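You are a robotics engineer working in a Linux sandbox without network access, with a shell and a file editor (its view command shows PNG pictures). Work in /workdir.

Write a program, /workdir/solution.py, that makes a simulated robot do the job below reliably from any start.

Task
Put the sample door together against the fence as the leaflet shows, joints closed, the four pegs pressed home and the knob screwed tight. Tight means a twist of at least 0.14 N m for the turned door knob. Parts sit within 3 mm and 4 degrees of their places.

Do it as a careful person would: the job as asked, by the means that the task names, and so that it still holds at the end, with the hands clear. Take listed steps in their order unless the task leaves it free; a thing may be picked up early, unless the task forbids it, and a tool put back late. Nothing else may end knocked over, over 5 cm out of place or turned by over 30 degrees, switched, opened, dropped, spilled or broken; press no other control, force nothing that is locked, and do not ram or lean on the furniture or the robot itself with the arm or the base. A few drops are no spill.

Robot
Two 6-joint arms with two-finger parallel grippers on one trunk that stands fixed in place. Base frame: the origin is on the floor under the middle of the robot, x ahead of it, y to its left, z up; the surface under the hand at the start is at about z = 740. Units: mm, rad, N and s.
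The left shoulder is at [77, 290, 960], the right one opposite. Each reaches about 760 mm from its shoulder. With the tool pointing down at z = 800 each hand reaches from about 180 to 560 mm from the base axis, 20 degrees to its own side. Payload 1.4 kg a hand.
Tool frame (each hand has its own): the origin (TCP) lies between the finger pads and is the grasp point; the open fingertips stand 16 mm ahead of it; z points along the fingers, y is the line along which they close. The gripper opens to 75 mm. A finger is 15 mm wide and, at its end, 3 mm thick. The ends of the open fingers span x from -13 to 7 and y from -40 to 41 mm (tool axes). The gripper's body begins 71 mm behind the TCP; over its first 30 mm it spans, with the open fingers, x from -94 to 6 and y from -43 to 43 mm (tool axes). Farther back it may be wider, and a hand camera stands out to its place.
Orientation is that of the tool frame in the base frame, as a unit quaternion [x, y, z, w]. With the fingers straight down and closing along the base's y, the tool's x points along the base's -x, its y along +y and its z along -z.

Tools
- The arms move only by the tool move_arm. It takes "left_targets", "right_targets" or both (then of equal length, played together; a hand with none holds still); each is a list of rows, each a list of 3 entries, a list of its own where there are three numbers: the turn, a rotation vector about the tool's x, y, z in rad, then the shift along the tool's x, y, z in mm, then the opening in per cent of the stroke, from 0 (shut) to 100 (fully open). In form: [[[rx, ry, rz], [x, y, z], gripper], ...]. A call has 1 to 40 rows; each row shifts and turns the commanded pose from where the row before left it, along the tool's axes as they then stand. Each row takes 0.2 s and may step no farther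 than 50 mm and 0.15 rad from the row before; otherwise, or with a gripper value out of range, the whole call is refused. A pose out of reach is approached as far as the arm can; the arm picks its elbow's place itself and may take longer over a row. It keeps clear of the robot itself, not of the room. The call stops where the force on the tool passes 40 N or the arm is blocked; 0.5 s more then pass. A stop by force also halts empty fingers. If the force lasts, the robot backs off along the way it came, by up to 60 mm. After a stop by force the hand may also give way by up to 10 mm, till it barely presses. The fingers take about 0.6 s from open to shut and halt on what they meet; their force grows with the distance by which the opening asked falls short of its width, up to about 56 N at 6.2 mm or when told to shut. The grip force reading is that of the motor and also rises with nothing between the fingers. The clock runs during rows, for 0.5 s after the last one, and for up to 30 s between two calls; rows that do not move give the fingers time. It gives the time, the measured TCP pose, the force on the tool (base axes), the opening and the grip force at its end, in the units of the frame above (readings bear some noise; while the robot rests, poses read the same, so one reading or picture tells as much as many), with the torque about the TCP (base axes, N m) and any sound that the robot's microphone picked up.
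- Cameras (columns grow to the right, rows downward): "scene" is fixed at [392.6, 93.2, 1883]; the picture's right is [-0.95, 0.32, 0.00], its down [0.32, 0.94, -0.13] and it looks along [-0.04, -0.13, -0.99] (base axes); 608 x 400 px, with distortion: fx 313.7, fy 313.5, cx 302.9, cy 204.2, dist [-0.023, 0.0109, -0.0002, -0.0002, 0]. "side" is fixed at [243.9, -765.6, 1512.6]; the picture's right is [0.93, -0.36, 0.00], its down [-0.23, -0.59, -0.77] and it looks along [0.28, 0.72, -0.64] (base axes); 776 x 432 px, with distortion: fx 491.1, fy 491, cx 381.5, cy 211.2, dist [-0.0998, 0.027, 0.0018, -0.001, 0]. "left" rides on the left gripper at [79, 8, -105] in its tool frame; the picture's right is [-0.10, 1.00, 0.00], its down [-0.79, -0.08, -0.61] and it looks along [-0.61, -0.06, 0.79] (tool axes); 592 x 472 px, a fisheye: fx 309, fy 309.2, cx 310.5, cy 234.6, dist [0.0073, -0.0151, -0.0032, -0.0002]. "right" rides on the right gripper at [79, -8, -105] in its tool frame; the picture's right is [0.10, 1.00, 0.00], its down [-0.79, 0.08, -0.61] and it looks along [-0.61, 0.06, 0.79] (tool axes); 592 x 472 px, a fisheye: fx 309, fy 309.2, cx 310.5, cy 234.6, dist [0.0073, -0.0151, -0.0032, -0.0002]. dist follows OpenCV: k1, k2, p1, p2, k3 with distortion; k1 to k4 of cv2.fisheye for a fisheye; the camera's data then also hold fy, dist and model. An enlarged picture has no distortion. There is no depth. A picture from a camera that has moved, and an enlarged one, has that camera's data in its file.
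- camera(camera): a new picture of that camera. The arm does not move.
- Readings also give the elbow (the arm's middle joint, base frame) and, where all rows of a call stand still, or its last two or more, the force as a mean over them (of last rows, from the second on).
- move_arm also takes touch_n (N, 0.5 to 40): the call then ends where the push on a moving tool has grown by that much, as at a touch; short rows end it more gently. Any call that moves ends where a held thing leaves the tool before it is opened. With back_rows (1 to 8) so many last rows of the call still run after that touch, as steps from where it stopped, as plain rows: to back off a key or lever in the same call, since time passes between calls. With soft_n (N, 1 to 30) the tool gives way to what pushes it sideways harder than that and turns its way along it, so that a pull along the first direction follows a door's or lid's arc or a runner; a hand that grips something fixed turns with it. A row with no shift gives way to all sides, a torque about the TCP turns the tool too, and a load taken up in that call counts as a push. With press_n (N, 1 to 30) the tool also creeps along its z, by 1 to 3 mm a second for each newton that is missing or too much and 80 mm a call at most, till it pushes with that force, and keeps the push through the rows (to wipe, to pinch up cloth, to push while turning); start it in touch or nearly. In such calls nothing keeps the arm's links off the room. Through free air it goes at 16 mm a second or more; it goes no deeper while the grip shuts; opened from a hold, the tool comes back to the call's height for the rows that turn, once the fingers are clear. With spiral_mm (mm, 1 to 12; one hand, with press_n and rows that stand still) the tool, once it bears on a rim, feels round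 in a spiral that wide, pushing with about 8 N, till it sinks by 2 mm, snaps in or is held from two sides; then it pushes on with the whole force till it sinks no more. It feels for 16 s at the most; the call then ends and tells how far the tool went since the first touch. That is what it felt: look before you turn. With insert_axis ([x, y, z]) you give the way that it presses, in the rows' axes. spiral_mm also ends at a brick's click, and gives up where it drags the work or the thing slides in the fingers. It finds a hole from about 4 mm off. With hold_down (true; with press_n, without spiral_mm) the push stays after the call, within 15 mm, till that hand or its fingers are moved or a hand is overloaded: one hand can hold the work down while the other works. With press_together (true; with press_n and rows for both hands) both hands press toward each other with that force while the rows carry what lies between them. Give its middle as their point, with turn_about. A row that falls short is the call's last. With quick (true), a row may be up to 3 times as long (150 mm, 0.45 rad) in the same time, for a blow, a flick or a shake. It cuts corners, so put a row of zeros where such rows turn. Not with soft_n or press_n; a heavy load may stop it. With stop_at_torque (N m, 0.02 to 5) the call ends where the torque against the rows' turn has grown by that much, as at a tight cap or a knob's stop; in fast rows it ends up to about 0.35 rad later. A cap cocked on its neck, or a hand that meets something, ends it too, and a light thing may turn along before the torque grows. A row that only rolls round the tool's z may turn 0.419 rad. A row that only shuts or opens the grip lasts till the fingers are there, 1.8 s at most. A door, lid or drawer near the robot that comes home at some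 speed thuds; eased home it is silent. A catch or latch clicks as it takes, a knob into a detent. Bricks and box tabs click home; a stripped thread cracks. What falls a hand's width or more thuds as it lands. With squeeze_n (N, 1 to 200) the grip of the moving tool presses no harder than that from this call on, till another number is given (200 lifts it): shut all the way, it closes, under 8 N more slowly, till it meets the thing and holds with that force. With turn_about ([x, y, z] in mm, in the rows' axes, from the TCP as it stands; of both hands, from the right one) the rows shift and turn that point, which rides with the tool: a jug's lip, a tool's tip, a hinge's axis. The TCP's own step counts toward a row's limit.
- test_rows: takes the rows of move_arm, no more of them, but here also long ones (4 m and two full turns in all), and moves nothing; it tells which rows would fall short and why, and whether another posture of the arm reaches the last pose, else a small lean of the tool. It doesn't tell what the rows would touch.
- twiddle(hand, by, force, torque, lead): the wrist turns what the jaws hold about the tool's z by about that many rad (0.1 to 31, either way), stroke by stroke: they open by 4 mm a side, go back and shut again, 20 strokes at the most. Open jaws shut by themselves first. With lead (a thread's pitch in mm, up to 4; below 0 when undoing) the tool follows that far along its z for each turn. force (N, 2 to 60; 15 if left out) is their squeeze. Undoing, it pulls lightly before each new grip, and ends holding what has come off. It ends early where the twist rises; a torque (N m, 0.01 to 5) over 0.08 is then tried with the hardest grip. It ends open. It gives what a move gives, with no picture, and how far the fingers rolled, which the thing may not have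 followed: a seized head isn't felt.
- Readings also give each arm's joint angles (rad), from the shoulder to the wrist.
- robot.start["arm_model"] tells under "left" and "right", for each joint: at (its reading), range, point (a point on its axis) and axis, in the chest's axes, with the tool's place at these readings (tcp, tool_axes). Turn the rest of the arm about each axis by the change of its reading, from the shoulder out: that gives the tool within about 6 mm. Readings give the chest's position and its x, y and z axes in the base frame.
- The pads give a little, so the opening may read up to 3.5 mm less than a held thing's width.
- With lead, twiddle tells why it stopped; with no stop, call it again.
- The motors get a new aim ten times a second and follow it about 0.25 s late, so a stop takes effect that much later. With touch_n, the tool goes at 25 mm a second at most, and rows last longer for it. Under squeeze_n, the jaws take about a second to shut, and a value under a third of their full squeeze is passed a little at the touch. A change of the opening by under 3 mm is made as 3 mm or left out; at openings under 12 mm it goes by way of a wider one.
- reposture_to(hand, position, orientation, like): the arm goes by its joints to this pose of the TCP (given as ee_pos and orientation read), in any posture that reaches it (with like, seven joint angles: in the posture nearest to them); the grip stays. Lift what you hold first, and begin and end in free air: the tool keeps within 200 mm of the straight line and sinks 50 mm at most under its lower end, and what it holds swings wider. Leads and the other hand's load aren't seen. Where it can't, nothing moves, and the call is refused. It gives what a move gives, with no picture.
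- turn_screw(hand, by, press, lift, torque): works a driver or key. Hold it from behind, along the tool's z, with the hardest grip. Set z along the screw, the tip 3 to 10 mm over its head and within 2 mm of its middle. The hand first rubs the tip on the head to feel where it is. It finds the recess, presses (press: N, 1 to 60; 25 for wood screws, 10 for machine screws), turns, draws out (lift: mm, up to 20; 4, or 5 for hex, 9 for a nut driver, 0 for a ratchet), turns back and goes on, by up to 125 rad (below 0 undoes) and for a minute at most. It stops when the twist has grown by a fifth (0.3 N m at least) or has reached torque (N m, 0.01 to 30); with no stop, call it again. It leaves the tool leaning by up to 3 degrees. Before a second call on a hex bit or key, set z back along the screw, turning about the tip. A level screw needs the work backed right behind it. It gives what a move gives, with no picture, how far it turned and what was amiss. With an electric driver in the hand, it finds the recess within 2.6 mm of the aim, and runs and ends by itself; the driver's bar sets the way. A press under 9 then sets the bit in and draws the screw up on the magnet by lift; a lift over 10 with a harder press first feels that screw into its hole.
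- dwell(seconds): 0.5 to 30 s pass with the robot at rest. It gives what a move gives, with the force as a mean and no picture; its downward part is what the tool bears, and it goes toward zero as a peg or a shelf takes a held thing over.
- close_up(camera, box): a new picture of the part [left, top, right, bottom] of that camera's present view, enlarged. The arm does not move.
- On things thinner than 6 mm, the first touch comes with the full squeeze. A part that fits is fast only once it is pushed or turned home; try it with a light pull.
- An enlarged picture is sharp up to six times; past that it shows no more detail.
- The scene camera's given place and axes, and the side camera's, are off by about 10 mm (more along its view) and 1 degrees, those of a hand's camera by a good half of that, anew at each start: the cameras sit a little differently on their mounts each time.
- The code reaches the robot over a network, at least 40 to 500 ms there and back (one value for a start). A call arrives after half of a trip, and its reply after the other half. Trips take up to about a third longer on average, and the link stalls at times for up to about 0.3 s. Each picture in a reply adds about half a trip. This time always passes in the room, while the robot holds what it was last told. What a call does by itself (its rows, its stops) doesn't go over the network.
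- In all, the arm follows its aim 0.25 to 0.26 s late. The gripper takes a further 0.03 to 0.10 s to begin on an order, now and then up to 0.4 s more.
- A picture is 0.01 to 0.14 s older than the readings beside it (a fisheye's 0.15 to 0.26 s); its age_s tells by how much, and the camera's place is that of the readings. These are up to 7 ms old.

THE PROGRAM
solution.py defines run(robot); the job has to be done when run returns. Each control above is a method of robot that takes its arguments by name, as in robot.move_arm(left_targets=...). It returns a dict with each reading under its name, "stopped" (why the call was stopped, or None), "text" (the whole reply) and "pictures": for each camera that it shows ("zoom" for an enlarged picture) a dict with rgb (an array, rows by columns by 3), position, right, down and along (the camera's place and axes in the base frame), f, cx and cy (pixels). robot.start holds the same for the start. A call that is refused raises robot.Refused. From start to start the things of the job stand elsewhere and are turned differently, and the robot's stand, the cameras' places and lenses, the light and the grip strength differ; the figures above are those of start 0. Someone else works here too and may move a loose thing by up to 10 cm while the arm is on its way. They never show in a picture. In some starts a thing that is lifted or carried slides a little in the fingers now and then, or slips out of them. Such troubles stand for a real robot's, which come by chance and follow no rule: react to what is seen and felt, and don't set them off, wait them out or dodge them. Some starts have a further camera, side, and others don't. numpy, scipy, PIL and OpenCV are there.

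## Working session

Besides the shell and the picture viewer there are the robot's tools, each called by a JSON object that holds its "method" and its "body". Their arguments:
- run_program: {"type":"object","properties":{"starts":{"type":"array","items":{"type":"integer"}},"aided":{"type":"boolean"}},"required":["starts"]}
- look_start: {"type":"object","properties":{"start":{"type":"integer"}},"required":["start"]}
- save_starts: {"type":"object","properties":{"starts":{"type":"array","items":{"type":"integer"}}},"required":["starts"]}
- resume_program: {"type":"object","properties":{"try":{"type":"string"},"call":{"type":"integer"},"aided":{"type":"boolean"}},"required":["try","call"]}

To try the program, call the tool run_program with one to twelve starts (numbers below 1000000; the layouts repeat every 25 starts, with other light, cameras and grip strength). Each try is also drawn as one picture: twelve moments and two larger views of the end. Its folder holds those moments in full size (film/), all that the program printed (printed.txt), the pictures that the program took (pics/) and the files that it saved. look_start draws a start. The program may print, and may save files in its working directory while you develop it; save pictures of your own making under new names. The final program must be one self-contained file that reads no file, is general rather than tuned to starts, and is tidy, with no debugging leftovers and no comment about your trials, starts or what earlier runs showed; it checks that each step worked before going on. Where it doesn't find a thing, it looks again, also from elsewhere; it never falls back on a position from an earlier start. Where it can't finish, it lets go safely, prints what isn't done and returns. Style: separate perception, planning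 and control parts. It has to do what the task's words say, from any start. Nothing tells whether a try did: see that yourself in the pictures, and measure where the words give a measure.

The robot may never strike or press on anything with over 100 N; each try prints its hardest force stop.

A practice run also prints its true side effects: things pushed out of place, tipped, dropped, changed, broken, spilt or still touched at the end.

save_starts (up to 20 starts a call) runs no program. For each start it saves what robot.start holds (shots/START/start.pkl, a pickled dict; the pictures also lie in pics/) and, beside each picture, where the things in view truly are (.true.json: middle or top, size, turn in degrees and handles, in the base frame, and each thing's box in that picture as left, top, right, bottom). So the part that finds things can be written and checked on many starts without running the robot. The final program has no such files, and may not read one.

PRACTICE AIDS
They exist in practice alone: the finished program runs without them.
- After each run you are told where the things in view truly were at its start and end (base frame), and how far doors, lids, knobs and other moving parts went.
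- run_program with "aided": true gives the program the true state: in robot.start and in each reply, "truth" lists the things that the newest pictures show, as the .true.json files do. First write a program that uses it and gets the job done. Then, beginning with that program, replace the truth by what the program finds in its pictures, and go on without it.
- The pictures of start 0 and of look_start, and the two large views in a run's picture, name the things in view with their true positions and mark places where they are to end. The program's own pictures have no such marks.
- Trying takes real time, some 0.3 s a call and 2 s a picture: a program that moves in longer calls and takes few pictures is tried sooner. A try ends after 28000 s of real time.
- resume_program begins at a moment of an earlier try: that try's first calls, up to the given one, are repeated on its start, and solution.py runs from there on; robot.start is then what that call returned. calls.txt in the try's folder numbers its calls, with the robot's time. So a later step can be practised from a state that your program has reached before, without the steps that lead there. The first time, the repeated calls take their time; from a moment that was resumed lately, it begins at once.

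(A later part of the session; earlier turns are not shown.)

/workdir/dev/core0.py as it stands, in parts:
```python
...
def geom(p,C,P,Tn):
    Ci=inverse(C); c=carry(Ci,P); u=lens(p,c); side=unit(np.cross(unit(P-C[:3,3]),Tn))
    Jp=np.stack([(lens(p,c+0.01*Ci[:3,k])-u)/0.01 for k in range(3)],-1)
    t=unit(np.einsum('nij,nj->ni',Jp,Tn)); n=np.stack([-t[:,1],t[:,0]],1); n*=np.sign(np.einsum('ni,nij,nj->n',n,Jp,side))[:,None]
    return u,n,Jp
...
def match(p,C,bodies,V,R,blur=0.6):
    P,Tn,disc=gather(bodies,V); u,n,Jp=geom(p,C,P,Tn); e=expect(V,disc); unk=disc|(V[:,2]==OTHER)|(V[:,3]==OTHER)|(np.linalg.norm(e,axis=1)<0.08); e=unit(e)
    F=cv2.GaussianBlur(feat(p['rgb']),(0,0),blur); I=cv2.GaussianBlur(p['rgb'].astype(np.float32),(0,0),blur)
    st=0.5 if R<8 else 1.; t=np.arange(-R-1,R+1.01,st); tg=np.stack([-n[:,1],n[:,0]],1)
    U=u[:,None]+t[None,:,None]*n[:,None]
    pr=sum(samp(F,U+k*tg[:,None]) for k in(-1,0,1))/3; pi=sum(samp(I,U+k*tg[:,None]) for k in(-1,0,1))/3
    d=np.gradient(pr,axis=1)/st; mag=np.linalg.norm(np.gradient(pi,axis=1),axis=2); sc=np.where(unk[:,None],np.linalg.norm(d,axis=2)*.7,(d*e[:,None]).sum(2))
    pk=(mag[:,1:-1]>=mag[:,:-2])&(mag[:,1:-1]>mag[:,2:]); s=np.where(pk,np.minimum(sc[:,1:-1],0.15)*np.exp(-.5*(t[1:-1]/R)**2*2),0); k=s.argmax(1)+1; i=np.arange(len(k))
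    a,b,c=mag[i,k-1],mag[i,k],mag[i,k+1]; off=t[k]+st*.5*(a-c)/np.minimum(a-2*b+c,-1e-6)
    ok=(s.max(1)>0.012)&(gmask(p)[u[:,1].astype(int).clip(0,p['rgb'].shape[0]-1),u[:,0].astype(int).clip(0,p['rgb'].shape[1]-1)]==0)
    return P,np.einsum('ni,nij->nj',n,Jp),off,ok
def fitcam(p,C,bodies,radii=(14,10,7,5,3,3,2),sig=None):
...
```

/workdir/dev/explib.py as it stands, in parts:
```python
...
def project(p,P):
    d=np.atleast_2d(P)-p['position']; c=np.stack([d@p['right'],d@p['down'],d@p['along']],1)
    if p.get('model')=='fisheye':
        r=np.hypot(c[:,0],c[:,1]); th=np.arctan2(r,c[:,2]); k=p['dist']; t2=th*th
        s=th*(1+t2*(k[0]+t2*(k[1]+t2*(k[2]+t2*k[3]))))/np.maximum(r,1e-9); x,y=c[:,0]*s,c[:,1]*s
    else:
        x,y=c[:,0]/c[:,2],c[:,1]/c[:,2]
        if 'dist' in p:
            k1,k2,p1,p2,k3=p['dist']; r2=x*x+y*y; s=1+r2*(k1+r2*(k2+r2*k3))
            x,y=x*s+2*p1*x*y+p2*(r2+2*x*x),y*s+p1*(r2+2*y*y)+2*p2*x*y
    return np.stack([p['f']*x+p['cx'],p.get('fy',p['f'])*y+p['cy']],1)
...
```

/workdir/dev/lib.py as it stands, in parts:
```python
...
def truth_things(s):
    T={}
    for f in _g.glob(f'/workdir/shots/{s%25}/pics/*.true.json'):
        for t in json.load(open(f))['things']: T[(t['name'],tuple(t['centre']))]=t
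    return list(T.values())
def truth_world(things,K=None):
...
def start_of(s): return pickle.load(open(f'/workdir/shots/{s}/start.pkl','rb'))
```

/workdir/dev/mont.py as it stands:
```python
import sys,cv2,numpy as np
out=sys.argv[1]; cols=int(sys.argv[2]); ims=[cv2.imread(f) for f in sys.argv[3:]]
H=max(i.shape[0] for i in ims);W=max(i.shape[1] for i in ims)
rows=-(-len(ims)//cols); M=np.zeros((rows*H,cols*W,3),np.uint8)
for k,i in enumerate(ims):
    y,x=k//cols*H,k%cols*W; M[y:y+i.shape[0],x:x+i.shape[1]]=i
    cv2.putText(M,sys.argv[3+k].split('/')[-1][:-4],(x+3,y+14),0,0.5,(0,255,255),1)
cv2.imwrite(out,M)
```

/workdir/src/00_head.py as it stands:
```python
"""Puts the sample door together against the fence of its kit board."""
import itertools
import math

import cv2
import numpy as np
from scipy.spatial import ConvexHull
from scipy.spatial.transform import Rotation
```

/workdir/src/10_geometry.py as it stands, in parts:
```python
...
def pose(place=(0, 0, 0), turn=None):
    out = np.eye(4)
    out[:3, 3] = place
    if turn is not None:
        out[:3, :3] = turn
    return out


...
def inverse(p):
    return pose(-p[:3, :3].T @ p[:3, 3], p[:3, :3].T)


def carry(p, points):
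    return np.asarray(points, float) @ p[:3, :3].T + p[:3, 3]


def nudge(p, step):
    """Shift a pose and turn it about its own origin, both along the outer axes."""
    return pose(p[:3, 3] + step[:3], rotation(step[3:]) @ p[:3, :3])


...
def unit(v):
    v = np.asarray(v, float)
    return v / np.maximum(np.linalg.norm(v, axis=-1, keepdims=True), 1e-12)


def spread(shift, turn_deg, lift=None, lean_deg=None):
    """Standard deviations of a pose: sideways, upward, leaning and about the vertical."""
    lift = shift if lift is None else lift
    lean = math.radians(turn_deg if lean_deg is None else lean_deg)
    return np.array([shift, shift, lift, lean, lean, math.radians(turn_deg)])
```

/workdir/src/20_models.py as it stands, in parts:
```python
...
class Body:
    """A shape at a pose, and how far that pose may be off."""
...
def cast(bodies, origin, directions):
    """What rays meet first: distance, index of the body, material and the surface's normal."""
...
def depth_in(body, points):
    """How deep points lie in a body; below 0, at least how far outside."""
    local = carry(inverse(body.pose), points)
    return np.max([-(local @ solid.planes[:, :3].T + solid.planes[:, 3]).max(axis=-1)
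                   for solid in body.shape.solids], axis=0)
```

```bash
cd /workdir; cat > src/30_vision.py <<'E'

# ----------------------------------------------------------------------------
# Perception: fitting the shapes to a picture
# ----------------------------------------------------------------------------

# Brightness, red over blue and red over green (logarithms, against the felt),
# each with its spread, for lit and for shaded faces.
TONES = {
    PINE: (((0.55, 0.31, 0.17), (0.22, 0.08, 0.045)), ((-0.1, 0.42, 0.2), (0.35, 0.1, 0.05))),
    CEDAR: (((0.1, 0.75, 0.47), (0.25, 0.13, 0.08)), ((-0.6, 0.8, 0.5), (0.35, 0.16, 0.09))),
    WALNUT: (((-0.1, 0.4, 0.3), (0.25, 0.1, 0.05)), ((-0.85, 0.53, 0.34), (0.35, 0.13, 0.07))),
    FELT: (((0, 0, 0), (0.25, 0.06, 0.04)), ((-0.4, 0.03, 0.01), (0.3, 0.08, 0.05))),
    BLACK: (((-0.65, 0.11, 0.11), (0.25, 0.08, 0.05)), ((-1.1, 0.2, 0.16), (0.3, 0.16, 0.09))),
    STEEL: (((0.2, 0.05, 0.08), (1.0, 1.0, 1.0)),),
    UNKNOWN: (((0.2, 0.2, 0.15), (0.7, 0.3, 0.18)),),
}
LIT_TONES = np.array([TONES[material][0][0] for material in sorted(TONES)])
TO_TONE = np.array([[1 / 3, 1 / 3, 1 / 3], [1, 0, -1], [1, -1, 0]], np.float32)
FISHEYE_RADIUS = 312
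EDGE_NOISE = 1.5


def sample(image, pixels):
    """Interpolated values of an image at an array of (column, row) places."""
    places = pixels.reshape(-1, 2).astype(np.float32)
    padded = np.vstack([places, np.zeros((-len(places) % 1024 + 1024, 2), np.float32)]).reshape(-1, 1024, 2)
    values = cv2.remap(image, padded, None, cv2.INTER_LINEAR, borderMode=cv2.BORDER_REPLICATE)
    return values.reshape(-1, *image.shape[2:])[:len(places)].reshape(*pixels.shape[:-1], *image.shape[2:])


def stated_pose(picture):
    axes = np.stack([picture["right"], picture["down"], picture["along"]], axis=1)
    return pose(picture["position"], Rotation.from_matrix(axes).as_matrix())


class View:
    """A picture with its lens, the camera's pose and that pose's covariance.

    Riders are bodies that move with the camera, such as the fingers and what they hold.
    """

    def __init__(self, picture, place, covariance, riders=()):
        self.rgb = np.asarray(picture["rgb"])[..., :3].astype(np.float32)
        self.size = np.array(self.rgb.shape[1::-1])
        self.focus = np.array([picture["f"], picture.get("fy", picture["f"])])
        self.centre = np.array([picture["cx"], picture["cy"]])
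        self.distortion = picture.get("dist")
        self.fisheye = picture.get("model") == "fisheye"
        self.pose = place
        self.covariance = covariance
        self.riders = list(riders)
        self.smooth = cv2.GaussianBlur(self.rgb, (0, 0), 0.6)
        self.tone = np.log(self.smooth + 6) @ TO_TONE.T
        self.felt = None
        self.belief = {}

    def move(self, place):
        change = place @ inverse(self.pose)
        for rider in self.riders:
            rider.pose = change @ rider.pose
        self.pose = place
        return change

    def pixels(self, points):
        local = carry(inverse(self.pose), points)
        across, ahead, k = local[..., :2], local[..., 2:], self.distortion
        if self.fisheye:
            radius = np.maximum(np.linalg.norm(across, axis=-1, keepdims=True), 1e-9)
            angle = np.arctan2(radius, ahead)
            bent = angle * np.polyval([*k[::-1], 1], np.minimum(angle, 1.3) ** 2)
            return across * bent / radius * self.focus + self.centre
        plane = np.clip(across / np.maximum(ahead, 1e-3), -1.5, 1.5)
        if k is not None:
            x, y = plane[..., 0], plane[..., 1]
            square = x * x + y * y
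            scale = 1 + square * (k[0] + square * (k[1] + square * k[4]))
            plane = np.stack([x * scale + 2 * k[2] * x * y + k[3] * (square + 2 * x * x),
                              y * scale + k[2] * (square + 2 * y * y) + 2 * k[3] * x * y], axis=-1)
        return plane * self.focus + self.centre

    def shows(self, pixels, margin=4):
        inside = np.all((pixels > margin) & (pixels < self.size - 1 - margin), axis=-1)
        if self.fisheye:
            inside &= np.linalg.norm(pixels - self.centre, axis=-1) < FISHEYE_RADIUS - margin
        return inside

    def rays(self, pixels):
        """Directions through about these pixels."""
        plane = (pixels - self.centre) / self.focus
        radius = np.linalg.norm(plane, axis=-1, keepdims=True)
        ahead = radius / np.tan(np.maximum(radius, 1e-6)) if self.fisheye else np.ones_like(radius)
        return unit(np.concatenate([plane, ahead], axis=-1)) @ self.pose[:3, :3].T

    def slopes(self, points):
        """How the pixels of points change as these move along x, y and z."""
        here = self.pixels(points)
        return np.stack([(self.pixels(points + 0.01 * axis) - here) / 0.01 for axis in np.eye(3)], axis=-1)

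    def grid(self, bodies, low, high, count):
        """What a grid of rays in a box of pixels meets: points, index of the body, material."""
        low, high = np.maximum(low, 0), np.minimum(high, self.size)
        stride = max(1.0, math.sqrt(np.prod(np.maximum(high - low, 1)) / count))
        columns, rows = np.meshgrid(np.arange(low[0], high[0], stride), np.arange(low[1], high[1], stride))
        pixels = np.stack([columns.ravel(), rows.ravel()], axis=-1)
        rays = self.rays(pixels[self.shows(pixels)])
        reach, owner, material, _ = cast(bodies, self.pose[:3, 3], rays)
        return self.pose[:3, 3] + rays * reach[:, None], owner, material

    def balance(self, bodies, fallback=None):
        """Take the felt's colour from where it should show, and judge each pixel's material by it."""
        points, _, material = self.grid(bodies, np.zeros(2), self.size, 3000)
        self.felt = fallback
        if (material == FELT).sum() > 150 or (fallback is None and (material == FELT).any()):
            tones = sample(self.tone, self.pixels(points[material == FELT]))
            cool = tones[tones[:, 2] <= np.median(tones[:, 2]) + 0.04]
            self.felt = np.median(cool, axis=0)
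        if self.felt is None:
            self.felt = np.median(self.tone.reshape(-1, 3), axis=0)
        tone = cv2.GaussianBlur(self.tone, (0, 0), 0.8) - np.float32(self.felt)
        likelihood = {}
        for material, kinds in TONES.items():
            likelihood[material] = sum(
                np.exp(np.square((tone - np.float32(mean)) / np.float32(width)) @ np.full(3, -0.5, np.float32))
                / np.float32(np.prod(width)) for mean, width in kinds)
        total = sum(likelihood.values()) + 1e-6
        self.belief = {material: value / total for material, value in likelihood.items()}


def motion(points, pivot):
    """How points move as a pose about the pivot is nudged: one 3 x 6 matrix each."""
    turning = np.stack([np.cross(axis, points - pivot) for axis in np.eye(3)], axis=-1)
    return np.concatenate([np.broadcast_to(np.eye(3), turning.shape), turning], axis=-1)


def best_step(view, points, maps, layer, pivot, covariance, sign):
    """The likeliest nudge that lays points on high values of their maps (cross-entropy search)."""
    random = np.random.default_rng(0)
    prior = np.linalg.inv(covariance)
    step, cloud = np.zeros(6), covariance
    for size in (900, 400, 300, 200, 200, 150, 150):
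        change = nudge(pose(pivot), step) @ pose(-pivot)
        moved = carry(change if sign > 0 else inverse(change), points)
        slopes = sign * view.slopes(moved) @ motion(moved, pivot + step[:3])
        trials = random.multivariate_normal(np.zeros(6), cloud, size)
        offsets = (trials @ slopes.reshape(-1, 6).T).reshape(size, -1, 2)
        blur = float(np.clip(0.25 * offsets.std(axis=0).mean(), 0.6, 8))
        pixels = view.pixels(moved) + offsets
        score = np.zeros(size)
        for index in np.unique(layer):
            chosen = pixels[:, layer == index]
            values = sample(cv2.GaussianBlur(maps[index], (0, 0), blur), chosen)
            score += np.where(view.shows(chosen, 0), values, 0.5).sum(axis=1)
        steps = step + trials
        score = score / len(points) - 0.002 * np.einsum("ni,ij,nj->n", steps, prior, steps)
        elite = steps[np.argsort(-score)[:max(15, size // 20)]]
        step, cloud = elite.mean(axis=0), 1.3 * np.cov(elite.T) + 0.1 * cloud
    return step


def thinned(groups, count):
    """Indices of about count points from each of several boolean selections."""
    random = np.random.default_rng(0)
    return np.concatenate([random.permutation(np.flatnonzero(group))[:count] for group in groups])


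def place_camera(view, bodies):
    """Move the camera roughly to where the colours of the picture match the bodies."""
    points, owner, material = view.grid(bodies, np.zeros(2), view.size, 9000)
    fixed = np.isin(owner, [index for index, body in enumerate(bodies) if body not in view.riders])
    wood = fixed & (material < FELT)
    chosen = thinned([wood, fixed & (material == FELT)], 600)
    if wood.sum() > 20:
        hidden = view.belief[BLACK] * 0.5
        maps = {kind: view.belief[kind] + hidden for kind in range(BLACK)}
        step = best_step(view, points[chosen], maps, material[chosen], view.pose[:3, 3], view.covariance, -1)
        view.move(nudge(view.pose, step))


def surroundings(view, bodies, body, border, count=2500):
    """Points on a body and round its outline as the view has them, and which are which."""
    outline = view.pixels(carry(body.pose, body.shape.points))
    points, owner, material = view.grid(bodies, outline.min(axis=0) - border, outline.max(axis=0) + border, count)
    own = body.shape.solids[0].material
    index = bodies.index(body)
    if not len(points):
        return points, np.zeros(0, bool), np.zeros(0, bool)
    rim, nearest = cKDTree(outline).query(view.pixels(points))
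    hiding = [i for i, other in enumerate(bodies) if other in view.riders]
    around = (owner != index) & (material != own) & (rim < border) & ~np.isin(owner, hiding)
    eye = view.pose[:3, 3]
    depth = np.linalg.norm(carry(body.pose, body.shape.points[nearest]) - eye, axis=1)
    points = np.where(around[:, None], eye + unit(points - eye) * depth[:, None], points)
    return points, (owner == index) & (material == own), around


def pixel_doubt(view, points, pivot, covariance):
    slopes = view.slopes(points) @ motion(points, pivot)
    return float(np.sqrt(np.median(np.einsum("nik,kl,nil->n", slopes, covariance, slopes))))


def place_body(view, bodies, body):
    """Move a doubtful body roughly to where the picture shows its colour."""
    covariance = np.diag(body.doubt ** 2)
    corners = carry(body.pose, body.shape.points)
    corners = corners[view.shows(view.pixels(corners))]
    doubt = pixel_doubt(view, corners, body.pose[:3, 3], covariance) if len(corners) > 10 else 0
    if doubt < 2:
        return
    points, inside, around = surroundings(view, bodies, body, float(np.clip(1.5 * doubt, 6, 25)))
    if inside.sum() > 20:
        chosen = thinned([inside, around], 350)
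        belief = view.belief[body.shape.solids[0].material]
        step = best_step(view, points[chosen], [1 - belief, belief], inside[chosen].astype(int),
                         body.pose[:3, 3], covariance, 1)
        body.pose = nudge(body.pose, step)


def coverage(view, bodies, body):
    """How many pixels a body should cover, and the share of them that has its colour."""
    points, inside, _ = surroundings(view, bodies, body, 1, 900)
    if inside.sum() < 8:
        return 0.0, 0.0
    outline = np.clip(view.pixels(carry(body.pose, body.shape.points)), 0, view.size)
    area = np.prod(np.ptp(outline, axis=0)) * inside.mean()
    return area, float(sample(view.belief[body.shape.solids[0].material], view.pixels(points[inside])).mean())


def expected_tone(bodies, eye, rays):
    """The tone, distance and material that rays should meet."""
    reach, owner, material, normal = cast(bodies, eye, rays)
    light = 0.5 + 0.5 * np.clip(normal[:, 2], 0, 1)
    for index in np.unique(owner[material <= CEDAR]):
        chosen = np.flatnonzero(owner == index)
        spots = eye + rays[chosen] * reach[chosen, None] + 0.4 * normal[chosen]
        covered = depth_in(bodies[index], spots[None] + np.array([[[0, 0, 4]], [[0, 0, 8.5]]])).max(axis=0) > 0
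        light[chosen[covered]] = 0.25
    tone = LIT_TONES[material]
    tone[:, 0] += np.log(light)
    return tone, reach, material


class Edges:
    """The points of the bodies' edges that a view should show, with the step in tone across each."""

    def __init__(self, view, bodies, wanted):
        eye = view.pose[:3, 3]
        found = []
        for index, body in enumerate(bodies):
            if body in wanted:
                points = carry(body.pose, body.shape.points)
                ahead = (points - eye) @ view.pose[:3, 2] > 20
                chosen = np.flatnonzero(view.shows(view.pixels(points), 6) & ahead)
                found.append((np.full(len(chosen), index), body.shape.points[chosen], points[chosen],
                              body.shape.tangents[chosen] @ body.pose[:3, :3].T, body.shape.marked[chosen]))
        owner, local, points, tangents, marked = (np.concatenate(column) for column in zip(*found))
        sight = points - eye
        distance = np.linalg.norm(sight, axis=1)
        across = np.cross(unit(sight), tangents)
        near = cast(bodies, eye, unit(sight))[0] > distance - 1.5
        keep = near & (np.linalg.norm(across, axis=1) > 0.25)
        owner, local, sight, across, distance, marked = (
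            column[keep] for column in (owner, local, sight, unit(across), distance, marked))
        (tone_a, reach_a, kind_a), (tone_b, reach_b, kind_b) = (
            expected_tone(bodies, eye, unit(sight + side * across)) for side in (0.25, -0.25))
        self.contrast = tone_a - tone_b
        strength = np.linalg.norm(self.contrast, axis=1)
        self.unsigned = marked | (kind_a >= STEEL) | (kind_b >= STEEL)
        self.strength = np.where(self.unsigned, 0.4, strength)
        keep = (np.abs(np.minimum(reach_a, reach_b) - distance) < 1.5) & (marked | (strength > 0.12))
        self.owner, self.local, self.across = owner[keep], local[keep], across[keep]
        self.contrast, self.unsigned, self.strength = self.contrast[keep], self.unsigned[keep], self.strength[keep]

    def points(self, bodies):
        points = np.empty_like(self.local)
        for index in np.unique(self.owner):
            points[self.owner == index] = carry(bodies[index].pose, self.local[self.owner == index])
        return points

    def match(self, view, points, radius):
        """For each point: pixels per mm across its edge, how far off the picture's edge lies, and if one is there."""
        slopes = view.slopes(points)
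        sight = points - view.pose[:3, 3]
        along = unit(np.einsum("nij,nj->ni", slopes, np.cross(self.across, sight)))
        normal = along[:, ::-1] * (-1, 1)
        normal *= np.sign(np.einsum("ni,nij,nj->n", normal, slopes, self.across))[:, None]
        steps = np.arange(-radius - 1, radius + 1.01, 0.5)
        lines = view.pixels(points)[:, None] + steps[:, None] * normal[:, None]
        tone, colour = (np.gradient(sum(sample(image, lines + side * along[:, None]) for side in (-1, 0, 1)), axis=1)
                        * 2 / 3 for image in (view.tone, view.smooth))
        steep = np.linalg.norm(colour, axis=2)
        fitting = np.where(self.unsigned[:, None], 0.7 * np.linalg.norm(tone, axis=2),
                           np.einsum("nki,ni->nk", tone, unit(self.contrast)))
        peak = (steep[:, 1:-1] >= steep[:, :-2]) & (steep[:, 1:-1] > steep[:, 2:])
        merit = np.minimum(fitting[:, 1:-1], 0.25 * self.strength[:, None]) * np.exp(-(steps[1:-1] / radius) ** 2)
        best = np.where(peak, merit, 0).argmax(axis=1) + 1
        rows = np.arange(len(best))
        before, top, after = steep[rows, best - 1], steep[rows, best], steep[rows, best + 1]
        offset = steps[best] + 0.25 * (before - after) / np.minimum(before - 2 * top + after, -1e-6)
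        there = peak[rows, best - 1] & (fitting[rows, best] > 0.015 + 0.04 * self.strength)
        return np.einsum("ni,nij->nj", normal, slopes), np.clip(offset, -radius - 1, radius + 1), there


class Fit:
    """Moves the camera and the doubtful bodies till their edges lie on the picture's.

    Afterwards it holds the camera's covariance, each moved body's doubt, and
    for each body how many edge points it has in view and the share that was met.
    """

    def __init__(self, view, bodies, wanted, priors, radii=(7, 4, 2.5, 2)):
        free = [body for body in wanted if body.doubt is not None]
        priors = dict(priors)
        information = np.diag(np.concatenate([np.zeros(6)] + [body.doubt ** -2.0 for body in free]))
        information[:6, :6] = np.linalg.inv(view.covariance)
        for turn, radius in enumerate(radii):
            if turn % 2 == 0:
                edges = Edges(view, bodies, wanted)
            points = edges.points(bodies)
            gain, offset, there = edges.match(view, points, radius)
            rows = np.zeros((len(points), len(information)))
            fixed = np.isin(edges.owner, [i for i, body in enumerate(bodies) if body not in view.riders])
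            rows[fixed, :6] = -np.einsum("ni,nij->nj", gain[fixed], motion(points[fixed], view.pose[:3, 3]))
            for slot, body in enumerate(free, 1):
                own = edges.owner == bodies.index(body)
                rows[own, 6 * slot:6 * slot + 6] = np.einsum("ni,nij->nj", gain[own], motion(points[own], body.pose[:3, 3]))
            drift = np.concatenate([gap(priors.get(item, item.pose), item.pose) for item in [view] + free])
            step = np.zeros(len(information))
            for width in np.geomspace(radius / 2, radius / 4, 6):
                weight = there * np.minimum(edges.strength / 0.6, 1) / (1 + ((offset - rows @ step) / width) ** 2) ** 2
                normal = rows.T @ (rows * weight[:, None]) / EDGE_NOISE ** 2 + information
                step = np.linalg.solve(normal, rows.T @ (weight * offset) / EDGE_NOISE ** 2 - information @ drift)
            for slot, item in enumerate([view] + free):
                priors.setdefault(item, item.pose)
                if slot:
                    item.pose = nudge(item.pose, step[6 * slot:6 * slot + 6])
            change = view.move(nudge(view.pose, step[:6]))
            priors.update({rider: change @ priors[rider] for rider in view.riders if rider in priors})
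        covariance = np.linalg.inv(normal)
        met = there & (np.abs(offset - rows @ step) < 0.8)
        self.covariance = covariance[:6, :6]
        self.doubts = {body: np.sqrt(np.diag(covariance)[6 * slot:6 * slot + 6]) for slot, body in enumerate(free, 1)}
        self.counts = {body: int((edges.owner == bodies.index(body)).sum()) for body in wanted}
        self.shares = {body: met[edges.owner == bodies.index(body)].sum() / max(self.counts[body], 1) for body in wanted}
        self.count = int(fixed.sum())
        self.share = met[fixed].sum() / max(self.count, 1)
E
sed -i 's/from scipy.spatial import ConvexHull/from scipy.spatial import ConvexHull, cKDTree/' src/00_head.py
cat >> dev/lib.py <<'E'
def draw(view,bodies,scale=1,wanted=None):
    wanted=wanted or [b for b in bodies if b.kind!='palm']
    e=Edges(view,bodies,wanted); P=e.points(bodies); g,off,there=e.match(view,P,2)
    im=cv2.resize(np.clip(view.rgb[...,::-1],0,255).astype(np.uint8),None,fx=scale,fy=scale,interpolation=cv2.INTER_CUBIC)
    for u,o,t in zip(view.pixels(P),off,there):
        cv2.circle(im,tuple(np.round(((u+.5)*scale-.5)*16).astype(int)),11,(0,255,0) if t and abs(o)<.8 else (0,0,255),-1,cv2.LINE_AA,4)
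    return im
def tool_of(st,h): return pose(st[h+'_ee_pos'],Rotation.from_quat(st[h+'_orientation']).as_matrix())
def hand_riders(T,w): return [Body('first finger',T@pose((0,-w/2,0))),Body('second finger',T@pose((0,w/2,0))),Body('palm',T)]
E
cat > /tmp/a.py <<'E'
import sys; sys.path.insert(0,'/workdir/dev')
from lib import *
ims=[]
for s in range(25):
  st=start_of(s)
  for h in('left','right'):
    K,B=truth_world(truth_things(s)); p=st['pictures'][h]; t0=time.time()
    C=inverse(K)@stated_pose(p); T=inverse(K)@tool_of(st,h); R=hand_riders(T,st[h+'_gripper_width'])
    v=View(p,C,np.diag(spread(14,3)**2),R); A=B+R; v.balance(A); t1=time.time()
    place_camera(v,A); C1=v.pose; t2=time.time()
    f=Fit(v,A,B,{v:C}); g=gap(C,v.pose); g1=gap(C1,v.pose)
    print(s,h,g[:3],np.degrees(g[3:]),'|',g1[:3],np.degrees(g1[3:]),f.count,round(f.share,2),'t %.2f %.2f %.2f'%(t1-t0,t2-t1,time.time()-t2))
    cv2.imwrite(f'/tmp/f_{s}{h}.png',draw(v,A))
E
python3 /tmp/a.py
```

```text
0 left [-4.59  2.97  5.45] [ 1.86  1.12 -0.73] | [ 0.27 -0.82 -3.49] [ 0.05 -0.25 -0.03] 4948 0.59 t 0.10 0.28 0.30
0 right [ -3.31  -5.43 -19.59] [ 0.38 -4.81 -2.58] | [ -4.35   1.51 -14.13] [ 0.21 -1.89 -0.02] 2115 0.64 t 0.05 0.21 0.17
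1 left [-3.52  2.44 -1.18] [-5.78 -4.05  0.31] | [-3.47  5.68 -6.65] [-0.5  -0.84 -0.24] 5520 0.58 t 0.06 0.25 0.31
1 right [ 3.85  0.26 -4.3 ] [-0.65 -1.22  0.84] | [ 5.96 -0.64  0.53] [0.37 0.75 0.07] 2100 0.64 t 0.05 0.21 0.18
2 left [-13.24  -2.94  10.55] [-1.42 -0.42  2.93] | [ 0.52 -0.19 -1.61] [-0.02 -0.17  0.04] 4375 0.66 t 0.05 0.26 0.29
2 right [-2.28 -4.97 -7.22] [ 0.49 -0.3   2.08] | [ 6.04 -3.15  2.14] [0.42 0.77 0.4 ] 1933 0.62 t 0.06 0.18 0.18
3 left [ 4.7   8.87 -2.2 ] [ 2.63  1.45 -2.64] | [ 4.02  2.18 -3.16] [-0.4   0.04 -0.3 ] 3348 0.63 t 0.06 0.25 0.26
3 right [15.37 15.07 -7.83] [2.27 1.89 1.26] | [6.65 2.95 1.05] [-0.03  0.65 -0.15] 2244 0.64 t 0.05 0.21 0.20
4 left [-5.61 -8.3  -3.94] [-2.67 -2.14  0.54] | [ 2.63 -5.09 -1.24] [0.13 0.04 0.3 ] 3832 0.63 t 0.06 0.22 0.26
4 right [12.01  5.27  1.42] [-0.95  4.41  1.15] | [12.74  2.61  7.26] [-0.06  1.9   0.07] 1323 0.57 t 0.05 0.18 0.14
5 left [-0.91 11.92 12.39] [ 1.57  0.85 -0.63] | [ 3.75  3.68 -2.08] [-0.31  0.17 -0.26] 4061 0.65 t 0.05 0.25 0.27
5 right [11.67  4.98 -9.64] [-1.24  1.12  0.93] | [ 3.81  1.42 -0.99] [-0.28  0.36 -0.09] 4561 0.59 t 0.05 0.27 0.30
6 left [-24.28  -6.35  -5.1 ] [-1.98 -5.02  3.12] | [-10.79  -2.86 -18.47] [ 0.34 -2.45  0.01] 5143 0.66 t 0.05 0.25 0.32
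6 right [8.5  7.43 1.63] [1.42 2.46 0.18] | [5.05 2.15 1.19] [-0.07  0.58 -0.1 ] 2006 0.68 t 0.05 0.20 0.18
7 left [-18.06  -3.18  10.79] [-1.92 -2.32  0.24] | [-0.46  3.98 -8.  ] [-0.19 -0.81 -0.24] 4010 0.62 t 0.05 0.24 0.29
7 right [ 1.29 -0.8  -1.54] [ 0.07 -0.18  1.72] | [7.17 2.94 2.52] [-0.12  0.84 -0.2 ] 2681 0.64 t 0.05 0.20 0.23
8 left [ 4.67  8.06 20.11] [1.99 3.85 3.43] | [ 6.77 -2.19  5.78] [0.18 1.08 0.1 ] 3350 0.63 t 0.06 0.24 0.26
8 right [ -5.78 -13.76 -18.19] [-3.26 -3.65  1.75] | [ 2.36 -0.01 -8.84] [ 0.25 -0.59  0.01] 2397 0.6 t 0.05 0.18 0.21
9 left [-0.46 -2.16  0.94] [ 1.64 -1.01 -1.43] | [ 6.51  6.46 -1.92] [-0.44  0.41 -0.34] 3978 0.64 t 0.05 0.23 0.27
9 right [  2.34 -10.73  -5.81] [ 1.35 -3.74  2.78] | [ 8.1  -1.56 -0.29] [0.27 0.64 0.25] 2623 0.59 t 0.05 0.20 0.20
10 left [-4.14  4.64  3.39] [-1.45 -0.64 -1.6 ] | [-0.6   3.78 -6.68] [-0.51 -0.69 -0.14] 4326 0.58 t 0.06 0.27 0.31
10 right [ 9.16  9.58 -6.55] [2.84 1.73 1.01] | [ 8.79 -0.63 -0.78] [0.19 0.74 0.19] 1973 0.6 t 0.05 0.19 0.19
11 left [ 0.45  7.72 -1.09] [0.42 1.58 1.31] | [ 1.95  2.43 -4.11] [-0.3  -0.18 -0.08] 4276 0.65 t 0.05 0.26 0.30
11 right [-4.43 -3.07 -8.07] [-0.04 -0.82 -1.1 ] | [ 1.42  1.75 -2.67] [ 0.05 -0.16 -0.16] 1936 0.68 t 0.05 0.21 0.18
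12 left [-9.48 -0.07  9.63] [-0.23  0.37  1.5 ] | [ 2.38  3.6  -3.92] [-0.29 -0.28 -0.42] 3885 0.56 t 0.06 0.25 0.28
12 right [7.07 9.28 8.21] [1.14 4.55 0.17] | [7.95 0.76 4.7 ] [ 0.68  1.92 -0.56] 1407 0.57 t 0.05 0.19 0.16
13 left [-1.   -3.79 -4.54] [ 0.38 -1.68  1.27] | [-0.28  2.05 -2.96] [-0.13 -0.4  -0.03] 4593 0.63 t 0.06 0.26 0.28
13 right [ 2.29 -3.02 -5.32] [-0.35 -0.94  3.  ] | [ 2.3  -0.16 -5.12] [ 0.46 -0.1  -0.02] 2214 0.59 t 0.06 0.22 0.18
14 left [-6.82 -4.9   2.96] [-3.51 -2.99  2.11] | [ 1.23  2.9  -4.59] [-0.28 -0.4  -0.34] 4620 0.67 t 0.05 0.24 0.31
14 right [-15.36 -11.04  -2.13] [-1.69 -2.46  4.63] | [-1.28  3.65  0.24] [-0.17 -0.35 -0.37] 1991 0.59 t 0.05 0.16 0.18
15 left [-1.08 -5.86  2.12] [ 1.27 -1.31 -0.95] | [ 2.39  4.16 -0.74] [-0.27  0.13 -0.13] 4170 0.66 t 0.05 0.24 0.28
15 right [  8.2   -1.72 -12.76] [2.64 0.25 0.29] | [ 5.86 -2.74 -3.64] [0.58 0.32 0.37] 1878 0.62 t 0.05 0.16 0.17
16 left [-7.97 -3.2  -2.72] [ 1.51 -2.85  0.67] | [-1.24  3.73 -6.39] [-0.38 -0.56 -0.05] 5028 0.54 t 0.05 0.24 0.30
16 right [ 6.61  9.2  -3.86] [-1.54  1.7  -3.46] | [ 3.42  5.12 -0.26] [-0.54  0.33 -0.29] 4097 0.62 t 0.06 0.26 0.27
17 left [-11.34  -0.32  12.14] [ 1.1  -2.51 -0.92] | [ 3.06  3.41 -3.69] [-0.36  0.01 -0.16] 4548 0.63 t 0.05 0.24 0.29
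17 right [-12.34   6.01   6.6 ] [-0.57  1.43 -2.55] | [ 2.16  2.43 -2.16] [-0.24 -0.22 -0.08] 1698 0.58 t 0.05 0.18 0.17
18 left [ 1.05  0.05 -1.72] [ 3.32 -0.84 -2.81] | [ 0.71  1.87 -4.15] [-0.22 -0.29 -0.04] 4082 0.61 t 0.05 0.26 0.31
18 right [6.96 2.04 8.78] [1.54 1.27 0.43] | [ 9.57 -0.24  6.28] [ 0.31  1.59 -0.12] 2393 0.66 t 0.05 0.22 0.20
19 left [-6.27 -2.02  1.41] [ 1.15 -1.08  0.48] | [ 1.18  2.3  -5.07] [-0.36 -0.37 -0.03] 4004 0.66 t 0.06 0.25 0.29
19 right [ 9.54 -5.63  1.83] [1.87 0.92 3.02] | [10.77 -4.36  0.42] [0.59 0.97 0.43] 2783 0.62 t 0.05 0.20 0.22
20 left [1.98 8.36 4.54] [ 5.44  0.12 -1.69] | [ 3.07  1.37 -3.02] [-0.12  0.02 -0.11] 4325 0.61 t 0.05 0.25 0.30
20 right [-0.15  0.27  5.09] [ 1.29 -0.25 -0.41] | [ 3.12 -1.12  2.39] [ 0.21  0.46 -0.12] 4300 0.6 t 0.06 0.24 0.29
21 left [7.57 7.37 7.59] [2.44 3.82 1.34] | [5.06 5.19 0.27] [-0.4   0.48 -0.21] 4112 0.67 t 0.06 0.25 0.29
21 right [-8.88 -9.63 -3.68] [-2.99 -3.27  2.56] | [ -1.37   0.8  -11.96] [-0.09 -1.48  0.09] 2042 0.61 t 0.05 0.18 0.20
22 left [-5.58 -2.06  2.07] [ 1.92 -1.98 -1.64] | [ 1.8   2.84 -8.36] [-0.36 -0.67 -0.37] 3940 0.64 t 0.05 0.25 0.29
22 right [-8.39 11.35  1.27] [ 0.52 -1.12 -3.16] | [ 2.23  5.7  -5.88] [-0.07 -0.28 -0.38] 1882 0.53 t 0.06 0.17 0.17
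23 left [-5.2  -3.96 -0.56] [-0.94 -2.02  2.45] | [-0.97  3.87 -3.77] [-0.36 -0.43 -0.01] 5116 0.65 t 0.05 0.27 0.31
23 right [11.03 -9.7  10.27] [-2.69  4.08 -2.09] | [11.51  1.09  5.98] [ 0.05  1.97 -0.37] 3187 0.66 t 0.05 0.25 0.23
24 left [-10.34 -12.16  -7.4 ] [-2.01 -3.79  2.32] | [ -4.01  -1.13 -13.23] [-0.04 -1.44  0.04] 4327 0.63 t 0.05 0.24 0.29
24 right [ 2.16 -7.21  1.13] [ 0.14  1.76 -0.07] | [4.87 2.13 2.3 ] [-0.18  0.69 -0.09] 3557 0.63 t 0.06 0.26 0.27
```

```bash
cd /workdir; python3 dev/mont.py /tmp/m1.png 3 /tmp/f_0left.png /tmp/f_0right.png /tmp/f_4right.png /tmp/f_22right.png /tmp/f_16left.png /tmp/f_6left.png
```

```text
(no output)
```

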